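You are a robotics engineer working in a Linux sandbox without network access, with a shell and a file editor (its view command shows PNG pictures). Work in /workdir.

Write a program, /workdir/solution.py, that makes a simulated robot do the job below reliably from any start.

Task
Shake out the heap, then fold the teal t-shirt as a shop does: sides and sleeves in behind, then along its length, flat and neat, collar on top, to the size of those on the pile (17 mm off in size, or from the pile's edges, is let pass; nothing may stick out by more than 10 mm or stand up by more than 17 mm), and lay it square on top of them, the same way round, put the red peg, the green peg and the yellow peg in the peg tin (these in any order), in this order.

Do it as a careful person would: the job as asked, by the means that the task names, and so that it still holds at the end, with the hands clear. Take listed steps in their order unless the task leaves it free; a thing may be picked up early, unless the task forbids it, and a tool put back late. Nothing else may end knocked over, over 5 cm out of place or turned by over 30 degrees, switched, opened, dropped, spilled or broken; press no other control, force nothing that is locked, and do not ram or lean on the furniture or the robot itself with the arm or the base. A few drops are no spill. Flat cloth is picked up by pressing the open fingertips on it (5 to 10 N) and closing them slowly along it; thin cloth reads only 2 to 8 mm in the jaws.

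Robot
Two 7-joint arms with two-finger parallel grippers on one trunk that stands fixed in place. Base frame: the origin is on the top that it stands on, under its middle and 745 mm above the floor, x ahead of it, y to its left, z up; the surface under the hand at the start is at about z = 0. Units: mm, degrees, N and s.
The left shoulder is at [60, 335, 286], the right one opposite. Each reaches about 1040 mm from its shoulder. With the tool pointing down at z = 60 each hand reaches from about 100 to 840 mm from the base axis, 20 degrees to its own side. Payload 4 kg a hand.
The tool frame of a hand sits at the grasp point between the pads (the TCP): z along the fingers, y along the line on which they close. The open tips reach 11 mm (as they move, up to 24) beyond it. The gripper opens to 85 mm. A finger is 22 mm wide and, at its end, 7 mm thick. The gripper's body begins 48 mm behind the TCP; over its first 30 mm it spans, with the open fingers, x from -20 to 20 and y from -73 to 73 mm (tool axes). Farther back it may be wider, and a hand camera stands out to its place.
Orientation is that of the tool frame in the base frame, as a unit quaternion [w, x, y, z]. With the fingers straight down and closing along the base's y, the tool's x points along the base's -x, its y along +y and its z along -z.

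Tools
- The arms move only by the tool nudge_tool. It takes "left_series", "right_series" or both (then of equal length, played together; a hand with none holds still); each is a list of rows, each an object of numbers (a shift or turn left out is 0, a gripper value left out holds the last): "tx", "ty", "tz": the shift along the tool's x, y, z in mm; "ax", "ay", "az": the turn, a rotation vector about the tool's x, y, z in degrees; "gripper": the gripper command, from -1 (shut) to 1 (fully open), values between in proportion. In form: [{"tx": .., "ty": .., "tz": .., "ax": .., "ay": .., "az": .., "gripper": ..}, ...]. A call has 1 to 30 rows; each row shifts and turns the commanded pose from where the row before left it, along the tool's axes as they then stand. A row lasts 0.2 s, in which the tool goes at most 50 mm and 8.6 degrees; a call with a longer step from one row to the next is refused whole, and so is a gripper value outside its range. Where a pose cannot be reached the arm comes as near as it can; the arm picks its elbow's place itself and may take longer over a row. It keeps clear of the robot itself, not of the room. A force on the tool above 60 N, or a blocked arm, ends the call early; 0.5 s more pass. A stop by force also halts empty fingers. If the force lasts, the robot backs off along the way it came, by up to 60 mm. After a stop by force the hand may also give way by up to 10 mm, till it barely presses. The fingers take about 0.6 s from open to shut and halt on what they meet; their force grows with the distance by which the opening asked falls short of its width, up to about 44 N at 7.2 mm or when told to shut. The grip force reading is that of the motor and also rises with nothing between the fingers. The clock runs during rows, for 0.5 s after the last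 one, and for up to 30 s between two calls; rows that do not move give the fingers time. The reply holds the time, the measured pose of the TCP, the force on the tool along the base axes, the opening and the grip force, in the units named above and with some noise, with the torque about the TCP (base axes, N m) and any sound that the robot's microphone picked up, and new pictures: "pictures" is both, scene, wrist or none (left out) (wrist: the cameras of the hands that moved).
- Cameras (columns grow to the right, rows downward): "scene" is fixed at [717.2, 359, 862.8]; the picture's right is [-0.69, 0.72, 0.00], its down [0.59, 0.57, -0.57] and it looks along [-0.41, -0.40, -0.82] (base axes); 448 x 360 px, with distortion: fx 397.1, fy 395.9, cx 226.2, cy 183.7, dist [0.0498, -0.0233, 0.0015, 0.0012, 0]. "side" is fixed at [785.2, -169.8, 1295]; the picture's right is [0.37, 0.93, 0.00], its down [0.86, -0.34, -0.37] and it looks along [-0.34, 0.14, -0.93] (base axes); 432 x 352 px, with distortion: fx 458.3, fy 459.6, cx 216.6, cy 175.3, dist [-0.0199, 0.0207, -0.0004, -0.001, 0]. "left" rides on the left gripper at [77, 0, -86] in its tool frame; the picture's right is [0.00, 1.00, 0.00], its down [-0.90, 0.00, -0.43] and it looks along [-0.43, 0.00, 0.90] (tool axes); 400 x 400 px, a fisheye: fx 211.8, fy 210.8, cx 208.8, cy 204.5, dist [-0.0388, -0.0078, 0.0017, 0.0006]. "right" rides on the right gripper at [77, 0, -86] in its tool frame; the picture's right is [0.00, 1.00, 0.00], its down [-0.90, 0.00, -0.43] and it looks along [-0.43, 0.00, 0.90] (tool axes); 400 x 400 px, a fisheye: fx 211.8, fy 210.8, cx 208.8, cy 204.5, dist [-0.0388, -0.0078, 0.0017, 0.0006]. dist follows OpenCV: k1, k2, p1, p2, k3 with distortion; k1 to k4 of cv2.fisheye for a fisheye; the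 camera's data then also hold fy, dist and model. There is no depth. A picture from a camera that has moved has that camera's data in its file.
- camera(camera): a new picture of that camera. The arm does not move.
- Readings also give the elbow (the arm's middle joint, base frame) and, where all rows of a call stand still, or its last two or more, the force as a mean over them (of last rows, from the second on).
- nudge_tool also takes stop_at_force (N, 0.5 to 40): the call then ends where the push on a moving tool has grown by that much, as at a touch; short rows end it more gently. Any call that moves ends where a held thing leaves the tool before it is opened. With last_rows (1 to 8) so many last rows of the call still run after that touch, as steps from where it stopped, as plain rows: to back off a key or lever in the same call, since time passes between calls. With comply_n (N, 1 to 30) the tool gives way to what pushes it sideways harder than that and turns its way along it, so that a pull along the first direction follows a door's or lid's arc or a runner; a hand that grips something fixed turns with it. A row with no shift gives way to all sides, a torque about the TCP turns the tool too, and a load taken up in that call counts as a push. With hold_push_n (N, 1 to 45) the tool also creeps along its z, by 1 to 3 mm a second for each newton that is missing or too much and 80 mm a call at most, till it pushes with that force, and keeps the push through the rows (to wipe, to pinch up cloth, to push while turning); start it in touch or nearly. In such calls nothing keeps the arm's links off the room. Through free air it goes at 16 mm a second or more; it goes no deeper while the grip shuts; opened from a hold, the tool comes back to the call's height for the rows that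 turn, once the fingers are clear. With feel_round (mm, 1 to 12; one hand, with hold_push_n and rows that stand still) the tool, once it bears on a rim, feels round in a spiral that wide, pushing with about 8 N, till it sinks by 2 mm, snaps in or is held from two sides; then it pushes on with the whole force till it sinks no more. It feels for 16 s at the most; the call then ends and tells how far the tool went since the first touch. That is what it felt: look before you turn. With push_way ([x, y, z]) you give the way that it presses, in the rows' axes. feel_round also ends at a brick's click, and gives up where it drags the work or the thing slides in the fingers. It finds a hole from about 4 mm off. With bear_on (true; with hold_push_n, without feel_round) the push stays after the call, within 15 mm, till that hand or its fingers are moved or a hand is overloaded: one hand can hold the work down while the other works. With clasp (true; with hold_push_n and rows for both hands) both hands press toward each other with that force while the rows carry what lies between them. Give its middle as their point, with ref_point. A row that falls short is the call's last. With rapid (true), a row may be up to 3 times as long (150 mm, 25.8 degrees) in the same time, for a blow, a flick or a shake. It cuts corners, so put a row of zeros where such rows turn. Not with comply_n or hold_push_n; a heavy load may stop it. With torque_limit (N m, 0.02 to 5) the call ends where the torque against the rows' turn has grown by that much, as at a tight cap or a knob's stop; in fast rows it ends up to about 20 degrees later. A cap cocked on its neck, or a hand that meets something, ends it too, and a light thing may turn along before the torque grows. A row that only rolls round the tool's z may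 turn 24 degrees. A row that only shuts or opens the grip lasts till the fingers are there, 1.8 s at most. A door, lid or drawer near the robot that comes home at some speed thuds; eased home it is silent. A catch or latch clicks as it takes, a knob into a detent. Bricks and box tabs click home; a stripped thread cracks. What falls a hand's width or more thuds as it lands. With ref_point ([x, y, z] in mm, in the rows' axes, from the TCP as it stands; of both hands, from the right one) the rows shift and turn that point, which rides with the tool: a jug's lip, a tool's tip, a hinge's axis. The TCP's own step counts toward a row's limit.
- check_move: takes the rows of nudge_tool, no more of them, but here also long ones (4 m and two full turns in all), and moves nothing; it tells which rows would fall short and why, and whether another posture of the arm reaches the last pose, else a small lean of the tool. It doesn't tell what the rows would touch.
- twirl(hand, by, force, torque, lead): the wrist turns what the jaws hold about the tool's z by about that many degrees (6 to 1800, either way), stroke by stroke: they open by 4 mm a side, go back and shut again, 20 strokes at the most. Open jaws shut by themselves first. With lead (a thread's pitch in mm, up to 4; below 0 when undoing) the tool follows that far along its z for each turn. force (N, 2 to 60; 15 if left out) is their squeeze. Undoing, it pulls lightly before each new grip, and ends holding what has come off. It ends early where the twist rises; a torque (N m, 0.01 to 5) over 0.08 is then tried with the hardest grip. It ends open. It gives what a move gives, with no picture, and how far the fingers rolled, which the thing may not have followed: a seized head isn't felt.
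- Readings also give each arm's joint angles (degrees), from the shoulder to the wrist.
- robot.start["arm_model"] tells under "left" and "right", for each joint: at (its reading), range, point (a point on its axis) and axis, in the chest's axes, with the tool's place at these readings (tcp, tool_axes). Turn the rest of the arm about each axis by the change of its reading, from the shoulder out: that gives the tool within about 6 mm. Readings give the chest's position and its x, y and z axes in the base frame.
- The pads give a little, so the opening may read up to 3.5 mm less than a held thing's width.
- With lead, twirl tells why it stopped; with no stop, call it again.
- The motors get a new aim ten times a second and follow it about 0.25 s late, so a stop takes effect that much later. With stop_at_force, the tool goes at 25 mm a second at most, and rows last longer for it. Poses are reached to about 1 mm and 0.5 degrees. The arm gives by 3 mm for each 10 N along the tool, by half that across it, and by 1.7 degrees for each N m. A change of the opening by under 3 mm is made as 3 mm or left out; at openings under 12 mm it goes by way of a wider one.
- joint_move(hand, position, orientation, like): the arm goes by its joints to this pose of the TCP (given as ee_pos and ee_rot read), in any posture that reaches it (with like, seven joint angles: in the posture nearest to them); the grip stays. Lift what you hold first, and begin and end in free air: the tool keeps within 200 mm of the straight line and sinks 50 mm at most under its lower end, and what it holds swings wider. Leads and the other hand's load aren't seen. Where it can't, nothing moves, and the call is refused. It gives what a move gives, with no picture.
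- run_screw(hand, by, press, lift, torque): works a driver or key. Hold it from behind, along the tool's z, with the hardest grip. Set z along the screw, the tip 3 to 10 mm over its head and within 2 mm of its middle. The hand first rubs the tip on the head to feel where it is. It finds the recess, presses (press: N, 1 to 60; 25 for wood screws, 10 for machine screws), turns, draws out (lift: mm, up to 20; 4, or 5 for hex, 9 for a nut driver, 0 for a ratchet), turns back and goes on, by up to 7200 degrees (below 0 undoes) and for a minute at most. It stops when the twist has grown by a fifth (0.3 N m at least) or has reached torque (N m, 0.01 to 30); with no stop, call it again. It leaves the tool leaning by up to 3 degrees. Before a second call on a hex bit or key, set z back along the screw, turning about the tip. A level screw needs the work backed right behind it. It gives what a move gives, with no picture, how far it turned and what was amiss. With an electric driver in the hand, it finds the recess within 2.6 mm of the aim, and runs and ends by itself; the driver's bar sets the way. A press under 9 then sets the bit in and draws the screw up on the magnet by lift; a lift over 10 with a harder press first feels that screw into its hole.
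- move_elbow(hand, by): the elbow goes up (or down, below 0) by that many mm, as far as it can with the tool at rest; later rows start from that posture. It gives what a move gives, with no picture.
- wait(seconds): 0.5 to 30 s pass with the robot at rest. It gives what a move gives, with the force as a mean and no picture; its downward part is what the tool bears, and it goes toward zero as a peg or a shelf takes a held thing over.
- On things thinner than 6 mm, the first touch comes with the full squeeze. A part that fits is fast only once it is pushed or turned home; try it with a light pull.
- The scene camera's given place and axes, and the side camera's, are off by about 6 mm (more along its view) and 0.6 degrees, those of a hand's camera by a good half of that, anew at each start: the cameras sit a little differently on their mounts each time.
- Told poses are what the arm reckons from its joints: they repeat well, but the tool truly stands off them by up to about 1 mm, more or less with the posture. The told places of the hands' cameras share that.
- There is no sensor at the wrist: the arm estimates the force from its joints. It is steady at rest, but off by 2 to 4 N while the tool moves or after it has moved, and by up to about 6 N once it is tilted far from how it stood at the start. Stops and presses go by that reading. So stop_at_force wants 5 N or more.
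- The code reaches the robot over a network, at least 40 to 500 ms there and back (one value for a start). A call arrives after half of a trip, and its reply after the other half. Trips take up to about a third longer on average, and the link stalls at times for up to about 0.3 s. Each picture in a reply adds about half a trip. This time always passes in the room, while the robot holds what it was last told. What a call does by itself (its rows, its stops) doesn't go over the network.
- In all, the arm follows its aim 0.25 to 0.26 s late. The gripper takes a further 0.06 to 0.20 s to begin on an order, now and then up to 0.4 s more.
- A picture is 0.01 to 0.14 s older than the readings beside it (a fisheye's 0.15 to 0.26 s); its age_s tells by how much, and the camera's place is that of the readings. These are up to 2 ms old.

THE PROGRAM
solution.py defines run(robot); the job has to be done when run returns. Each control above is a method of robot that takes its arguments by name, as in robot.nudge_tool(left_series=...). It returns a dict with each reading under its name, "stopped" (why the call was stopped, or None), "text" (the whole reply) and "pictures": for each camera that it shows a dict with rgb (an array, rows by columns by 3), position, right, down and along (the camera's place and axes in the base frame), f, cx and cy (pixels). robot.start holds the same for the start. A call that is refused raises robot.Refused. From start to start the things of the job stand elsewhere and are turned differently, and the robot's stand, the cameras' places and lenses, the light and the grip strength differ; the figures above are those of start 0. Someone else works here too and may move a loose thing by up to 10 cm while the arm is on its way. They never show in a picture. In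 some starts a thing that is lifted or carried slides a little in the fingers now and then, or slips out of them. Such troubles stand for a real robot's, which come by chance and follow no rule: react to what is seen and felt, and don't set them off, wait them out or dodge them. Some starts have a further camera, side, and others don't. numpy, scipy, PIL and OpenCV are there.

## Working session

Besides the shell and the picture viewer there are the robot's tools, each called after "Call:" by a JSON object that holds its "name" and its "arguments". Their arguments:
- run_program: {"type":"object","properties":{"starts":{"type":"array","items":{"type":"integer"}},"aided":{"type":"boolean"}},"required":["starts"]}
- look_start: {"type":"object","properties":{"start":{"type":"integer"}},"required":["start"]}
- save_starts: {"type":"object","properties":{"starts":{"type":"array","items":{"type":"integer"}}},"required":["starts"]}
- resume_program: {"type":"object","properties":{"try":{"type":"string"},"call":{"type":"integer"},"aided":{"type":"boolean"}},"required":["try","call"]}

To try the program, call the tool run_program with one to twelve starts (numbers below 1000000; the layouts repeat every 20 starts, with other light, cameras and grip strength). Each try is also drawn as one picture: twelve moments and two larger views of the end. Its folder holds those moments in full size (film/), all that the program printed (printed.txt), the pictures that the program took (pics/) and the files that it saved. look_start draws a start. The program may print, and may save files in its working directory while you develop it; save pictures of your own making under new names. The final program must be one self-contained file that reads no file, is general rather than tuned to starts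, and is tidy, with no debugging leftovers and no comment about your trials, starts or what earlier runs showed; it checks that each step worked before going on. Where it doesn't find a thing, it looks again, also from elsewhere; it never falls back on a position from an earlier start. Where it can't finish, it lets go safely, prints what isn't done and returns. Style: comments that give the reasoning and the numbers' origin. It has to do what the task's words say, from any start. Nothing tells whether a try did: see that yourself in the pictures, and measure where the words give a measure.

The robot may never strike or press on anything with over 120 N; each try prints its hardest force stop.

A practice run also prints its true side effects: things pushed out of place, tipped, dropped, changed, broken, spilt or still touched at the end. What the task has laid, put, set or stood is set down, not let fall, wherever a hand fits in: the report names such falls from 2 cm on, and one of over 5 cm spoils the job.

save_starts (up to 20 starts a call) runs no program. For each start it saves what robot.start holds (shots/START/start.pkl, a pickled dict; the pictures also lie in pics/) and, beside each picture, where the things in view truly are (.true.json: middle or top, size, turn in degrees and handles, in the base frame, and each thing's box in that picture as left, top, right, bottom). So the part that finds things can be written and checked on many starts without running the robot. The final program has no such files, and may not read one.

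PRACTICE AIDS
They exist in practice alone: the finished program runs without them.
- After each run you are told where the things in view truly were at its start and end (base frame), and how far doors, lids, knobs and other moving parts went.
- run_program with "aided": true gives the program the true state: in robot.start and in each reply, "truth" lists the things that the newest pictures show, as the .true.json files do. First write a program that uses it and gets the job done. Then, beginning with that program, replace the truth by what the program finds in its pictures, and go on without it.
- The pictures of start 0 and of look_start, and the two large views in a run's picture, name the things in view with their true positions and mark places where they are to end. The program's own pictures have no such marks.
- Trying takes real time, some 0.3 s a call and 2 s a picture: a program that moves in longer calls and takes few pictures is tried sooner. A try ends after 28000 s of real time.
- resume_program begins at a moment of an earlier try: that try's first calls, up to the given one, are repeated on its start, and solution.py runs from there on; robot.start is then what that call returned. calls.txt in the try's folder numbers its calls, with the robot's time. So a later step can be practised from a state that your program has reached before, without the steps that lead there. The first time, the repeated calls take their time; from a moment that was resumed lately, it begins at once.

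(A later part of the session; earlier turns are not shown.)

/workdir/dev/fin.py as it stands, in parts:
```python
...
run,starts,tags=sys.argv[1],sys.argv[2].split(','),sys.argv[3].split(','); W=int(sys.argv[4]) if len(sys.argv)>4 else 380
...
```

Call:
{"name": "run_program", "arguments": {"starts": [20,27,28,32,30,31,33,35,36,37,38,39], "aided": true}}

```text
start 20: the program ran to its end; ended at 317 s after 112 calls; force stops 0; side effects: none; picture: runs/010_start20/film.png
truly, at the start (base frame, mm): teal t-shirt middle [410.0, 243.0, 35.0], its own corners (two of the hem, then the upper outer ends) [[417.0, 287.0, 1.0], [437.0, 237.0, 2.0], [420.0, 127.0, 1.0], [352.0, 282.0, 1.0]], the middle of its top edge [409.0, 213.0, 56.0], 18% lying open; red peg middle [557.0, -136.0, 16.0], turned 173.0 degrees; peg tin top [576.0, -224.0, 13.0], turned -176.0 degrees; green peg middle [584.0, -85.0, 16.0], turned 5.0 degrees; yellow peg middle [585.0, -21.0, 16.0], turned 154.0 degrees; peg tin middle [576.0, -224.0, 27.0], turned -176.0 degrees; peg board middle [570.0, -139.0, 5.0], turned 94.0 degrees; folded pink t-shirt middle [295.0, -103.0, 40.0], turned 72.0 degrees; folded yellow t-shirt middle [289.0, -94.0, 19.0], turned 70.0 degrees; linen board middle [290.0, -98.0, 5.0], turned 71.0 degrees
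truly, at the end (base frame, mm): teal t-shirt middle [316.0, -105.0, 65.0], its own corners (two of the hem, then the upper outer ends) [[211.0, -97.0, 66.0], [239.0, -70.0, 69.0], [338.0, -39.0, 59.0], [265.0, -136.0, 64.0]], the middle of its top edge [224.0, -54.0, 64.0], 26% lying open; red peg middle [557.0, -136.0, 16.0], turned 173.0 degrees; peg tin top [576.0, -224.0, 13.0], turned -176.0 degrees; green peg middle [584.0, -85.0, 16.0], turned 5.0 degrees; yellow peg middle [585.0, -21.0, 16.0], turned 154.0 degrees; folded pink t-shirt middle [295.0, -103.0, 40.0], turned 72.0 degrees; folded yellow t-shirt middle [289.0, -94.0, 19.0], turned 70.0 degrees; linen board middle [290.0, -98.0, 5.0], turned 71.0 degrees; peg board middle [570.0, -139.0, 5.0], turned 94.0 degrees; peg tin middle [576.0, -224.0, 27.0], turned -176.0 degrees; washing tray middle [236.0, 571.0, 30.0], turned 165.0 degrees
real 2579

start 27: the program ran to its end; ended at 323 s after 115 calls; force stops 0; side effects: none; picture: runs/010_start27/film.png
truly, at the start (base frame, mm): teal t-shirt middle [460.0, 193.0, 35.0], its own corners (two of the hem, then the upper outer ends) [[467.0, 237.0, 1.0], [487.0, 187.0, 2.0], [470.0, 77.0, 1.0], [402.0, 232.0, 1.0]], the middle of its top edge [459.0, 163.0, 56.0], 18% lying open; red peg middle [663.0, -147.0, 7.0], turned -93.0 degrees; peg tin top [588.0, -266.0, 13.0], turned -175.0 degrees; green peg middle [576.0, -122.0, 16.0], turned -178.0 degrees; yellow peg middle [593.0, -4.0, 7.0], turned 7.0 degrees; peg board middle [581.0, -182.0, 5.0], turned 95.0 degrees; folded pink t-shirt middle [342.0, -104.0, 40.0], turned 94.0 degrees; peg tin middle [588.0, -266.0, 27.0], turned -175.0 degrees; folded yellow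 t-shirt middle [329.0, -99.0, 19.0], turned 91.0 degrees; linen board middle [335.0, -101.0, 5.0], turned 93.0 degrees; washing tray middle [271.0, 548.0, 30.0], turned -179.0 degrees
truly, at the end (base frame, mm): teal t-shirt middle [422.0, 216.0, 19.0], its own corners (two of the hem, then the upper outer ends) [[559.0, 152.0, 2.0], [482.0, 246.0, 4.0], [334.0, 209.0, 1.0], [457.0, 175.0, 1.0]], the middle of its top edge [264.0, 181.0, 2.0], 28% lying open; red peg middle [663.0, -147.0, 7.0], turned -93.0 degrees; peg tin top [588.0, -266.0, 13.0], turned -175.0 degrees; green peg middle [576.0, -122.0, 16.0], turned -178.0 degrees; yellow peg middle [593.0, -4.0, 7.0], turned 7.0 degrees; folded pink t-shirt middle [342.0, -104.0, 40.0], turned 94.0 degrees; folded yellow t-shirt middle [329.0, -99.0, 19.0], turned 91.0 degrees; linen board middle [335.0, -101.0, 5.0], turned 93.0 degrees; peg board middle [581.0, -182.0, 5.0], turned 95.0 degrees; peg tin middle [588.0, -266.0, 27.0], turned -175.0 degrees; washing tray middle [271.0, 548.0, 30.0], turned -179.0 degrees
real 2623

start 28: the program ran to its end; ended at 271 s after 91 calls; force stops 0; side effects: none; picture: runs/010_start28/film.png
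truly, at the start (base frame, mm): teal t-shirt middle [413.0, -61.0, 32.0], its own corners (two of the hem, then the upper outer ends) [[334.0, -66.0, 1.0], [406.0, -57.0, 1.0], [462.0, -159.0, 1.0], [358.0, 16.0, 1.0]], the middle of its top edge [497.0, -83.0, 5.0], 21% lying open; red peg middle [551.0, -447.0, 16.0], turned -176.0 degrees; peg tin top [547.0, -538.0, 13.0], turned 180.0 degrees; green peg middle [548.0, -393.0, 16.0], turned 177.0 degrees; yellow peg middle [525.0, -318.0, 16.0], turned -53.0 degrees; peg tin middle [547.0, -538.0, 27.0], turned 180.0 degrees; peg board middle [547.0, -453.0, 5.0], turned 90.0 degrees; folded pink t-shirt middle [328.0, -353.0, 40.0], turned 89.0 degrees; folded yellow t-shirt middle [317.0, -342.0, 19.0], turned 86.0 degrees; linen board middle [321.0, -349.0, 5.0], turned 87.0 degrees
truly, at the end (base frame, mm): teal t-shirt middle [340.0, -348.0, 64.0], its own corners (two of the hem, then the upper outer ends) [[247.0, -365.0, 68.0], [252.0, -310.0, 69.0], [324.0, -295.0, 65.0], [298.0, -302.0, 76.0]], the middle of its top edge [231.0, -347.0, 53.0], 26% lying open; red peg middle [551.0, -447.0, 16.0], turned -176.0 degrees; peg tin top [547.0, -538.0, 13.0], turned 180.0 degrees; green peg middle [548.0, -393.0, 16.0], turned 177.0 degrees; yellow peg middle [525.0, -318.0, 16.0], turned -53.0 degrees; folded pink t-shirt middle [328.0, -353.0, 40.0], turned 89.0 degrees; folded yellow t-shirt middle [317.0, -342.0, 19.0], turned 86.0 degrees; linen board middle [321.0, -349.0, 5.0], turned 87.0 degrees; peg board middle [547.0, -453.0, 5.0], turned 90.0 degrees; peg tin middle [547.0, -538.0, 27.0], turned 180.0 degrees; washing tray middle [284.0, 256.0, 30.0], turned 175.0 degrees
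real 2169

start 32: the program ran to its end; ended at 546 s after 198 calls; force stops 1, the hardest at 60 N; side effects: none; picture: runs/010_start32/film.png
truly, at the start (base frame, mm): teal t-shirt middle [460.0, -57.0, 35.0], its own corners (two of the hem, then the upper outer ends) [[467.0, -13.0, 1.0], [487.0, -63.0, 2.0], [469.0, -173.0, 1.0], [402.0, -18.0, 1.0]], the middle of its top edge [459.0, -87.0, 56.0], 18% lying open; red peg middle [611.0, -421.0, 16.0], turned -172.0 degrees; peg tin top [614.0, -512.0, 13.0], turned -176.0 degrees; green peg middle [622.0, -371.0, 16.0], turned -158.0 degrees; yellow peg middle [596.0, -314.0, 16.0], turned 4.0 degrees; folded pink t-shirt middle [335.0, -477.0, 40.0], turned 119.0 degrees; folded yellow t-shirt middle [323.0, -472.0, 19.0], turned 117.0 degrees; linen board middle [327.0, -477.0, 5.0], turned 118.0 degrees; peg tin middle [614.0, -512.0, 27.0], turned -176.0 degrees; peg board middle [608.0, -427.0, 5.0], turned 94.0 degrees
truly, at the end (base frame, mm): teal t-shirt middle [352.0, -79.0, 22.0], its own corners (two of the hem, then the upper outer ends) [[490.0, -107.0, 2.0], [407.0, -21.0, 2.0], [361.0, -43.0, 24.0], [451.0, -116.0, 1.0]], the middle of its top edge [401.0, -45.0, 2.0], 23% lying open; red peg middle [611.0, -423.0, 16.0], turned -172.0 degrees; peg tin top [614.0, -514.0, 13.0], turned -176.0 degrees; green peg middle [622.0, -373.0, 16.0], turned -158.0 degrees; yellow peg middle [596.0, -316.0, 16.0], turned 4.0 degrees; folded pink t-shirt middle [335.0, -477.0, 40.0], turned 119.0 degrees; folded yellow t-shirt middle [323.0, -472.0, 19.0], turned 117.0 degrees; linen board middle [327.0, -477.0, 5.0], turned 118.0 degrees; peg tin middle [614.0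, -514.0, 27.0], turned -176.0 degrees; washing tray middle [319.0, 277.0, 30.0], turned -169.0 degrees; peg board middle [608.0, -430.0, 5.0], turned 94.0 degrees
real 4137

start 30: the program ran to its end; ended at 592 s after 220 calls; force stops 1, the hardest at 60 N; side effects: none; picture: runs/010_start30/film.png
truly, at the start (base frame, mm): teal t-shirt middle [463.0, -61.0, 32.0], its own corners (two of the hem, then the upper outer ends) [[384.0, -66.0, 1.0], [456.0, -57.0, 1.0], [512.0, -159.0, 1.0], [408.0, 16.0, 1.0]], the middle of its top edge [547.0, -83.0, 5.0], 21% lying open; red peg middle [608.0, -442.0, 16.0], turned -172.0 degrees; peg tin top [611.0, -519.0, 13.0], turned 7.0 degrees; green peg middle [705.0, -354.0, 7.0], turned -86.0 degrees; yellow peg middle [618.0, -307.0, 16.0], turned 100.0 degrees; folded pink t-shirt middle [349.0, -452.0, 40.0], turned 112.0 degrees; folded yellow t-shirt middle [336.0, -449.0, 19.0], turned 109.0 degrees; linen board middle [342.0, -451.0, 5.0], turned 111.0 degrees; peg board middle [605.0, -449.0, 5.0], turned 94.0 degrees; peg tin middle [611.0, -519.0, 27.0], turned 7.0 degrees; washing tray middle [322.0, 271.0, 30.0], turned 172.0 degrees
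truly, at the end (base frame, mm): teal t-shirt middle [370.0, -448.0, 64.0], its own corners (two of the hem, then the upper outer ends) [[309.0, -501.0, 57.0], [298.0, -436.0, 66.0], [322.0, -424.0, 67.0], [384.0, -545.0, 67.0]], the middle of its top edge [264.0, -487.0, 52.0], 28% lying open; red peg middle [608.0, -442.0, 16.0], turned -172.0 degrees; peg tin top [611.0, -519.0, 13.0], turned 7.0 degrees; green peg middle [705.0, -354.0, 7.0], turned -86.0 degrees; yellow peg middle [620.0, -290.0, 7.0], turned -177.0 degrees; folded pink t-shirt middle [349.0, -452.0, 40.0], turned 112.0 degrees; folded yellow t-shirt middle [336.0, -449.0, 19.0], turned 109.0 degrees; linen board middle [342.0, -451.0, 5.0], turned 111.0 degrees; peg tin middle [611.0, -519.0, 27.0], turned 7.0 degrees; peg board middle [605.0, -449.0, 5.0], turned 94.0 degrees; washing tray middle [322.0, 271.0, 30.0], turned 172.0 degrees
real 4140  poses.items()})
               ^^^^^^^^^^^^^^^^^^^^^^^^^^^^^^
  File "solution.py", line 311, in move
    raise Trouble('a move %s' % (stopped or 'fell short'))
<run_path>.Trouble: a move fell short

start 31: the program ran to its end; ended at 287 s after 90 calls; force stops 0; side effects: none; picture: runs/010_start31/film.png
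truly, at the start (base frame, mm): teal t-shirt middle [463.0, -11.0, 32.0], its own corners (two of the hem, then the upper outer ends) [[384.0, -16.0, 1.0], [456.0, -7.0, 1.0], [512.0, -109.0, 1.0], [408.0, 66.0, 1.0]], the middle of its top edge [547.0, -33.0, 5.0], 21% lying open; red peg middle [613.0, -385.0, 16.0], turned -174.0 degrees; peg tin top [613.0, -476.0, 13.0], turned -178.0 degrees; green peg middle [660.0, -336.0, 16.0], turned -14.0 degrees; yellow peg middle [631.0, -235.0, 7.0], turned -178.0 degrees; folded pink t-shirt middle [334.0, -352.0, 40.0], turned 119.0 degrees; folded yellow t-shirt middle [322.0, -347.0, 19.0], turned 116.0 degrees; linen board middle [326.0, -352.0, 5.0], turned 117.0 degrees
truly, at the end (base frame, mm): teal t-shirt middle [346.0, -343.0, 65.0], its own corners (two of the hem, then the upper outer ends) [[292.0, -385.0, 77.0], [260.0, -356.0, 60.0], [321.0, -335.0, 55.0], [331.0, -349.0, 82.0]], the middle of its top edge [244.0, -391.0, 52.0], 28% lying open; red peg middle [613.0, -385.0, 16.0], turned -174.0 degrees; peg tin top [613.0, -476.0, 13.0], turned -178.0 degrees; green peg middle [660.0, -336.0, 16.0], turned -14.0 degrees; yellow peg middle [631.0, -235.0, 7.0], turned -178.0 degrees; folded pink t-shirt middle [334.0, -352.0, 40.0], turned 119.0 degrees; folded yellow t-shirt middle [322.0, -347.0, 19.0], turned 116.0 degrees; linen board middle [326.0, -352.0, 5.0], turned 117.0 degrees; peg tin middle [613.0, -476.0, 27.0], turned -178.0 degrees; peg board middle [609.0, -391.0, 5.0], turned 92.0 degrees
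real 2221

start 33: the program ran to its end; ended at 338 s after 119 calls; force stops 0; side effects: none; picture: runs/010_start33/film.png
truly, at the start (base frame, mm): teal t-shirt middle [460.0, -7.0, 35.0], its own corners (two of the hem, then the upper outer ends) [[467.0, 37.0, 1.0], [487.0, -13.0, 2.0], [469.0, -123.0, 1.0], [402.0, 32.0, 1.0]], the middle of its top edge [459.0, -37.0, 56.0], 18% lying open; red peg middle [701.0, -330.0, 7.0], turned -88.0 degrees; peg tin top [612.0, -452.0, 13.0], turned -177.0 degrees; green peg middle [557.0, -310.0, 16.0], turned -164.0 degrees; yellow peg middle [643.0, -236.0, 16.0], turned 168.0 degrees; folded pink t-shirt middle [356.0, -364.0, 40.0], turned 100.0 degrees; folded yellow t-shirt middle [343.0, -364.0, 19.0], turned 98.0 degrees; linen board middle [349.0, -362.0, 5.0], turned 99.0 degrees; peg board middle [608.0, -367.0, 5.0], turned 93.0 degrees; peg tin middle [612.0, -452.0, 27.0], turned -177.0 degrees
truly, at the end (base frame, mm): teal t-shirt middle [423.0, -8.0, 18.0], its own corners (two of the hem, then the upper outer ends) [[529.0, -75.0, 3.0], [518.0, 35.0, 1.0], [317.0, 8.0, 7.0], [485.0, -66.0, 1.0]], the middle of its top edge [279.0, 2.0, 2.0], 30% lying open; red peg middle [701.0, -330.0, 7.0], turned -88.0 degrees; peg tin top [612.0, -452.0, 13.0], turned -177.0 degrees; green peg middle [557.0, -310.0, 16.0], turned -164.0 degrees; yellow peg middle [643.0, -236.0, 16.0], turned 168.0 degrees; folded pink t-shirt middle [356.0, -364.0, 40.0], turned 100.0 degrees; folded yellow t-shirt middle [343.0, -364.0, 19.0], turned 98.0 degrees; linen board middle [349.0, -362.0, 5.0], turned 99.0 degrees; washing tray middle [322.0, 340.0, 30.0], turned 168.0 degrees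; peg tin middle [612.0, -452.0, 27.0], turned -177.0 degrees; peg board middle [608.0, -367.0, 5.0], turned 93.0 degrees
real 2626

start 35: the program ran to its end; ended at 365 s after 127 calls; force stops 0; side effects: none; picture: runs/010_start35/film.png
truly, at the start (base frame, mm): teal t-shirt middle [460.0, -7.0, 35.0], its own corners (two of the hem, then the upper outer ends) [[467.0, 37.0, 1.0], [487.0, -13.0, 2.0], [469.0, -123.0, 1.0], [402.0, 33.0, 1.0]], the middle of its top edge [459.0, -37.0, 56.0], 18% lying open; red peg middle [562.0, -405.0, 16.0], turned 15.0 degrees; peg tin top [614.0, -478.0, 13.0], turned -176.0 degrees; green peg middle [568.0, -362.0, 16.0], turned 2.0 degrees; yellow peg middle [635.0, -257.0, 16.0], turned 125.0 degrees; folded pink t-shirt middle [349.0, -373.0, 40.0], turned 88.0 degrees; peg tin middle [614.0, -478.0, 27.0], turned -176.0 degrees; folded yellow t-shirt middle [338.0, -362.0, 19.0], turned 86.0 degrees; peg board middle [608.0, -393.0, 5.0], turned 94.0 degrees; linen board middle [342.0, -369.0, 5.0], turned 87.0 degrees
truly, at the end (base frame, mm): teal t-shirt middle [370.0, -369.0, 63.0], its own corners (two of the hem, then the upper outer ends) [[265.0, -385.0, 61.0], [297.0, -341.0, 72.0], [319.0, -332.0, 63.0], [350.0, -347.0, 77.0]], the middle of its top edge [270.0, -370.0, 62.0], 27% lying open; red peg middle [562.0, -405.0, 16.0], turned 15.0 degrees; peg tin top [614.0, -478.0, 13.0], turned -176.0 degrees; green peg middle [568.0, -362.0, 16.0], turned 2.0 degrees; yellow peg middle [635.0, -257.0, 16.0], turned 125.0 degrees; folded pink t-shirt middle [348.0, -373.0, 40.0], turned 88.0 degrees; folded yellow t-shirt middle [338.0, -362.0, 19.0], turned 86.0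 degrees; linen board middle [342.0, -369.0, 5.0], turned 87.0 degrees; washing tray middle [302.0, 339.0, 30.0], turned -172.0 degrees; peg tin middle [614.0, -478.0, 27.0], turned -176.0 degrees; peg board middle [608.0, -393.0, 5.0], turned 94.0 degrees
real 2793

start 36: the program ran to its end; ended at 457 s after 185 calls; force stops 0; side effects: none; picture: runs/010_start36/film.png
truly, at the start (base frame, mm): teal t-shirt middle [457.0, 21.0, 32.0], its own corners (two of the hem, then the upper outer ends) [[536.0, 25.0, 1.0], [464.0, 16.0, 1.0], [408.0, 119.0, 1.0], [512.0, -56.0, 1.0]], the middle of its top edge [373.0, 43.0, 5.0], 21% lying open; red peg middle [621.0, -317.0, 16.0], turned -9.0 degrees; peg tin top [583.0, -413.0, 13.0], turned 176.0 degrees; green peg middle [527.0, -280.0, 16.0], turned 102.0 degrees; yellow peg middle [659.0, -208.0, 16.0], turned 78.0 degrees; peg tin middle [583.0, -413.0, 27.0], turned 176.0 degrees; folded pink t-shirt middle [333.0, -239.0, 40.0], turned 90.0 degrees; peg board middle [589.0, -328.0, 5.0], turned 86.0 degrees; folded yellow t-shirt middle [322.0, -230.0, 19.0], turned 87.0 degrees; linen board middle [326.0, -236.0, 5.0], turned 88.0 degrees
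truly, at the end (base frame, mm): teal t-shirt middle [338.0, 55.0, 14.0], its own corners (two of the hem, then the upper outer ends) [[252.0, 26.0, 8.0], [264.0, 69.0, 11.0], [314.0, 59.0, 5.0], [297.0, 99.0, 18.0]], the middle of its top edge [222.0, 68.0, 3.0], 26% lying open; red peg middle [621.0, -317.0, 16.0], turned -9.0 degrees; peg tin top [583.0, -413.0, 13.0], turned 176.0 degrees; green peg middle [527.0, -280.0, 16.0], turned 102.0 degrees; yellow peg middle [659.0, -208.0, 16.0], turned 78.0 degrees; folded pink t-shirt middle [333.0, -239.0, 40.0], turned 90.0 degrees; folded yellow t-shirt middle [322.0, -230.0, 19.0], turned 87.0 degrees; peg tin middle [583.0, -413.0, 27.0], turned 176.0 degrees; linen board middle [326.0, -236.0, 5.0], turned 88.0 degrees; peg board middle [589.0, -328.0, 5.0], turned 86.0 degrees; washing tray middle [340.0, 371.0, 30.0], turned 171.0 degrees
real 3793

start 37: the program ran to its end; ended at 508 s after 198 calls; force stops 0; side effects: none; picture: runs/010_start37/film.png
truly, at the start (base frame, mm): teal t-shirt middle [460.0, 43.0, 35.0], its own corners (two of the hem, then the upper outer ends) [[467.0, 87.0, 1.0], [487.0, 37.0, 2.0], [469.0, -73.0, 1.0], [402.0, 82.0, 1.0]], the middle of its top edge [459.0, 13.0, 56.0], 18% lying open; red peg middle [584.0, -343.0, 16.0], turned 3.0 degrees; peg tin top [605.0, -417.0, 13.0], turned -179.0 degrees; green peg middle [651.0, -262.0, 16.0], turned -153.0 degrees; yellow peg middle [597.0, -218.0, 16.0], turned 1.0 degrees; peg tin middle [605.0, -417.0, 27.0], turned -179.0 degrees; folded pink t-shirt middle [373.0, -245.0, 40.0], turned 89.0 degrees; peg board middle [603.0, -332.0, 5.0], turned 91.0 degrees; folded yellow t-shirt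 middle [363.0, -236.0, 19.0], turned 87.0 degrees; linen board middle [366.0, -242.0, 5.0], turned 88.0 degrees
truly, at the end (base frame, mm): teal t-shirt middle [396.0, -244.0, 64.0], its own corners (two of the hem, then the upper outer ends) [[309.0, -271.0, 62.0], [336.0, -221.0, 60.0], [368.0, -152.0, 55.0], [338.0, -211.0, 73.0]], the middle of its top edge [278.0, -246.0, 52.0], 27% lying open; red peg middle [584.0, -343.0, 16.0], turned 3.0 degrees; peg tin top [605.0, -417.0, 13.0], turned -179.0 degrees; green peg middle [651.0, -263.0, 16.0], turned -153.0 degrees; yellow peg middle [597.0, -218.0, 16.0], turned 1.0 degrees; folded pink t-shirt middle [373.0, -245.0, 40.0], turned 89.0 degrees; folded yellow t-shirt middle [363.0, -236.0, 19.0], turned 87.0 degrees; linen board middle [366.0, -242.0, 5.0], turned 88.0 degrees; peg tin middle [605.0, -417.0, 27.0], turned -179.0 degrees; peg board middle [603.0, -332.0, 5.0], turned 91.0 degrees; washing tray middle [336.0, 381.0, 30.0], turned -172.0 degrees
real 4154

start 38: the program ran to its end; ended at 533 s after 193 calls; force stops 0; side effects: none; picture: runs/010_start38/film.png
truly, at the start (base frame, mm): teal t-shirt middle [407.0, -79.0, 32.0], its own corners (two of the hem, then the upper outer ends) [[486.0, -75.0, 1.0], [414.0, -84.0, 1.0], [358.0, 19.0, 1.0], [462.0, -156.0, 1.0]], the middle of its top edge [323.0, -57.0, 5.0], 21% lying open; red peg middle [622.0, -398.0, 16.0], turned 3.0 degrees; peg tin top [507.0, -485.0, 13.0], turned 91.0 degrees; green peg middle [557.0, -360.0, 16.0], turned 177.0 degrees; yellow peg middle [604.0, -307.0, 16.0], turned 17.0 degrees; peg tin middle [507.0, -485.0, 27.0], turned 91.0 degrees; peg board middle [557.0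, -420.0, 5.0], turned 90.0 degrees; folded pink t-shirt middle [299.0, -416.0, 40.0], turned 98.0 degrees; folded yellow t-shirt middle [285.0, -415.0, 19.0], turned 96.0 degrees; linen board middle [292.0, -414.0, 5.0], turned 97.0 degrees
truly, at the end (base frame, mm): teal t-shirt middle [314.0, -47.0, 24.0], its own corners (two of the hem, then the upper outer ends) [[408.0, -121.0, 2.0], [434.0, 4.0, 4.0], [378.0, 4.0, 11.0], [385.0, -78.0, 1.0]], the middle of its top edge [362.0, -42.0, 12.0], 21% lying open; red peg middle [622.0, -398.0, 16.0], turned 3.0 degrees; peg tin top [507.0, -485.0, 13.0], turned 91.0 degrees; green peg middle [557.0, -360.0, 16.0], turned 177.0 degrees; yellow peg middle [604.0, -307.0, 16.0], turned 17.0 degrees; folded pink t-shirt middle [299.0, -416.0, 40.0], turned 98.0 degrees; folded yellow t-shirt middle [285.0, -415.0, 19.0], turned 96.0 degrees; linen board middle [292.0, -414.0, 5.0], turned 97.0 degrees; peg tin middle [507.0, -485.0, 27.0], turned 91.0 degrees; peg board middle [557.0, -420.0, 5.0], turned 90.0 degrees; washing tray middle [290.0, 288.0, 30.0], turned -174.0 degrees
real 3992

start 39: the program ran to its end; ended at 323 s after 113 calls; force stops 0; side effects: none; picture: runs/010_start39/film.png
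truly, at the start (base frame, mm): teal t-shirt middle [460.0, 43.0, 35.0], its own corners (two of the hem, then the upper outer ends) [[467.0, 87.0, 1.0], [487.0, 37.0, 2.0], [469.0, -73.0, 1.0], [402.0, 82.0, 1.0]], the middle of its top edge [459.0, 13.0, 56.0], 18% lying open; red peg middle [618.0, -295.0, 16.0], turned -177.0 degrees; peg tin top [612.0, -386.0, 13.0], turned 179.0 degrees; green peg middle [664.0, -243.0, 16.0], turned 27.0 degrees; yellow peg middle [612.0, -187.0, 16.0], turned -1.0 degrees; folded pink t-shirt middle [347.0, -292.0, 40.0], turned 109.0 degrees; folded yellow t-shirt middle [334.0, -291.0, 19.0], turned 106.0 degrees; linen board middle [340.0, -291.0, 5.0], turned 108.0 degrees; peg tin middle [612.0, -386.0, 27.0], turned 179.0 degrees; peg board middle [614.0, -301.0, 5.0], turned 89.0 degrees; washing tray middle [282.0, 388.0, 30.0], turned 174.0 degrees
truly, at the end (base frame, mm): teal t-shirt middle [354.0, -279.0, 64.0], its own corners (two of the hem, then the upper outer ends) [[287.0, -310.0, 73.0], [262.0, -292.0, 63.0], [289.0, -250.0, 64.0], [324.0, -287.0, 81.0]], the middle of its top edge [260.0, -335.0, 54.0], 26% lying open; red peg middle [618.0, -295.0, 16.0], turned -177.0 degrees; peg tin top [612.0, -386.0, 13.0], turned 179.0 degrees; green peg middle [664.0, -243.0, 16.0], turned 27.0 degrees; yellow peg middle [612.0, -187.0, 16.0], turned -1.0 degrees; folded pink t-shirt middle [347.0, -292.0, 40.0], turned 109.0 degrees; folded yellow t-shirt middle [334.0, -291.0, 19.0], turned 106.0 degrees; linen board middle [340.0, -291.0, 5.0], turned 108.0 degrees; washing tray middle [282.0, 388.0, 30.0], turned 174.0 degrees; peg tin middle [612.0, -386.0, 27.0], turned 179.0 degrees; peg board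 middle [614.0, -301.0, 5.0], turned 89.0 degrees
real 2595
```

```bash
cd /workdir; cat > dev/sm.sh <<'EOF'
#!/bin/bash
# sm.sh run starts...: compact story
r=$1; shift
for s in "$@"; do echo "--- $s"; grep -hE "^==|Trying|FAILED|INSPECT|DEMAND|UNTANGLE|STOP stopped.*(60|block|left the)|^tall|Not done|SNAP [0-9]+ pile" /workdir/runs/${r}_start$s/log.txt | sed -E "s/^== //; s/_pass//; s/SNAP ([0-9]+) pile .*'top_z': ([0-9]+).*/top\2/; s/^ +(#[0-9]+) [0-9\/.]+ ([a-z_]+) .*STOP (.{60}).*/\1 \2 \3/; s/'//g; s/Trying again: /! /" | tr '\n' ';' | fold -w 4000; echo; done
EOF
chmod +x dev/sm.sh; dev/sm.sh 010 20 27 28 32 30 31 33 35 36 37 38 39; python3 dev/fin.py 010 20,27,28,32,30,31,33,35,37,38,39 pile:0,profile 310
```

```text
--- 20
tip;#19 hoist stopped in row 3 (left hand): the held thing left the tool; ;! a move stopped in row 3 (left hand): the held thing left the tool; the commanded pose is now the measured one;abandon;tip;hem;lay_across;hem;fold_side;fold_side;DEMAND {size: 8.4};fold_length;DEMAND {size: 5.7};transfer;INSPECT {size: 8.2, edges: 11.3, sticks out: 3.5, stands up: 17.0};top87;INSPECT {size: 8.3, edges: 11.3, sticks out: 3.5, stands up: 14.0};top87;transfer;INSPECT {size: 6.1, edges: 10.5, sticks out: 3.5, stands up: 14.0};top86;
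--- 27
tip;#19 hoist stopped in row 4 (left hand): the held thing left the tool; ;! a move stopped in row 4 (left hand): the held thing left the tool; the commanded pose is now the measured one;abandon;tip;hem;lay_across;hem;fold_side;fold_side;DEMAND {size: 3.0};fold_length;DEMAND {size: 4.0};transfer;INSPECT {size: 9.0, edges: 17.4, sticks out: 3.7, stands up: 17.0};top90;tall 0.5634674922600619;fetch;abandon;
--- 28
tip;hem;lay_across;hem;fold_side;fold_side;DEMAND {size: 2.0};fold_length;DEMAND {size: 8.5};transfer;INSPECT {size: 7.8, edges: 9.7, sticks out: 3.9, stands up: 12.0};top86;
--- 32
tip;#18 pinch stopped in row 7 (left hand): the held thing left the tool; ;! the left hand got too little cloth;abandon;tip;hem;lay_across;hem;fold_side;fold_side;DEMAND {size: 4.9};fold_length;DEMAND {size: 7.8};transfer;FAILED a move fell short;abandon;hem;#93 hoist stopped in row 11 (right hand): the arm was blocked; the com;! a move stopped in row 11 (right hand): the arm was blocked; the commanded pose is now the measured one;abandon;#96 release stopped in row 2 (left hand): the force on the tool passed i;! a move stopped in row 2 (left hand): the force on the tool passed its limit at 60 N (the readings are from after the stop); the commanded pose is now the measured one;tip;tip;hem;fold_side;fold_side;DEMAND {size: 7.8};fold_length;DEMAND {size: 4.3};transfer;FAILED a move fell short;abandon;tall 0.0;fetch;#184 touch_down stopped in row 14 (right hand): the force on the tool change;abandon;
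--- 30
tip;hem;lay_across;hem;fold_side;fold_side;DEMAND {size: 2.0};fold_length;UNTANGLE;FAILED a move fell short;abandon;#78 look stopped in row 12 (right hand): the force on the tool passed;UNTANGLE;hem;! a move fell short;abandon;#89 abandon stopped in row 16 (right hand): the arm was blocked; the com;! a move stopped in row 16 (right hand): the arm was blocked; the commanded pose is now the measured one;hem;#98 hem stopped in row 6 (right hand): the held thing left the tool;;! a move stopped in row 6 (right hand): the held thing left the tool; the commanded pose is now the measured one;abandon;tip;hem;tip;tip;tip;hem;fold_side;fold_side;DEMAND {size: -1.7};fold_length;DEMAND {size: 2.5};transfer;INSPECT {size: 8.8, edges: 12.5, sticks out: 9.2, stands up: 13.0};top84;INSPECT {size: 8.8, edges: 11.7, sticks out: 8.5, stands up: 13.0};top84;transfer;
--- 31
tip;hem;lay_across;hem;fold_side;fold_side;DEMAND {size: 0.8};fold_length;DEMAND {size: 9.7};transfer;INSPECT {size: 12.4, edges: 8.9, sticks out: 5.8, stands up: 19.0};top91;
--- 33
tip;! the left hand got too little cloth;abandon;#20 look stopped in row 3 (left hand): the held thing left the tool; ;UNTANGLE;tip;hem;lay_across;hem;fold_side;fold_side;DEMAND {size: 4.9};fold_length;DEMAND {size: 4.1};transfer;INSPECT {size: 18.5, edges: 18.0, sticks out: 3.3, stands up: 18.0};top88;tall 0.5575732899022802;fetch;abandon;
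--- 35
tip;tip;hem;hem;lay_across;hem;fold_side;fold_side;DEMAND {size: 0.8};fold_length;DEMAND {size: 7.7};transfer;INSPECT {size: 10.4, edges: 12.4, sticks out: 6.1, stands up: 20.0};top91;INSPECT {size: 10.4, edges: 12.4, sticks out: 6.1, stands up: 19.0};top91;transfer;INSPECT {size: 22.3, edges: 20.0, sticks out: 9.8, stands up: 15.0};top87;
--- 36
tip;hem;fold_side;fold_side;DEMAND {size: -3.1};fold_length;FAILED a move fell short;abandon;hem;#66 hoist stopped in row 14 (right hand): the held thing left the tool;! a move stopped in row 14 (right hand): the held thing left the tool; the commanded pose is now the measured one;abandon;tip;tip;hem;tip;tip;hem;! the right hand got too little cloth;abandon;hem;hem;lay_across;hem;fold_side;fold_side;DEMAND {size: -1.2};fold_length;FAILED a move fell short;abandon;
--- 37
tip;tip;hem;lay_across;hem;fold_side;fold_side;FAILED a move fell short;abandon;tip;tip;tip;tip;tip;tip;hem;shoulder;fold_side;fold_side;DEMAND {size: -1.5};fold_length;DEMAND {size: 2.1};transfer;INSPECT {size: 11.0, edges: 12.0, sticks out: 11.1, stands up: 16.0};top85;
--- 38
tip;hem;shoulder;fold_side;fold_side;DEMAND {size: 5.0};fold_length;DEMAND {size: 6.5};transfer;FAILED a move fell short;abandon;hem;#89 hoist stopped in row 11 (left hand): the held thing left the tool;;! a move stopped in row 11 (left hand): the held thing left the tool; the commanded pose is now the measured one;abandon;tip;tip;hem;fold_side;fold_side;DEMAND {size: 1.6};fold_length;DEMAND {size: 13.2};transfer;FAILED a move fell short;abandon;tall 0.0;fetch;abandon;
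--- 39
tip;! the cloth has slipped from the left hand;abandon;tip;hem;lay_across;hem;fold_side;fold_side;DEMAND {size: 5.1};fold_length;DEMAND {size: 12.4};transfer;INSPECT {size: 6.7, edges: 13.1, sticks out: 3.7, stands up: 17.0};top89;INSPECT {size: 7.0, edges: 13.1, sticks out: 3.8, stands up: 18.0};top89;transfer;INSPECT {size: 9.4, edges: 12.1, sticks out: 6.8, stands up: 15.0};top87;
```

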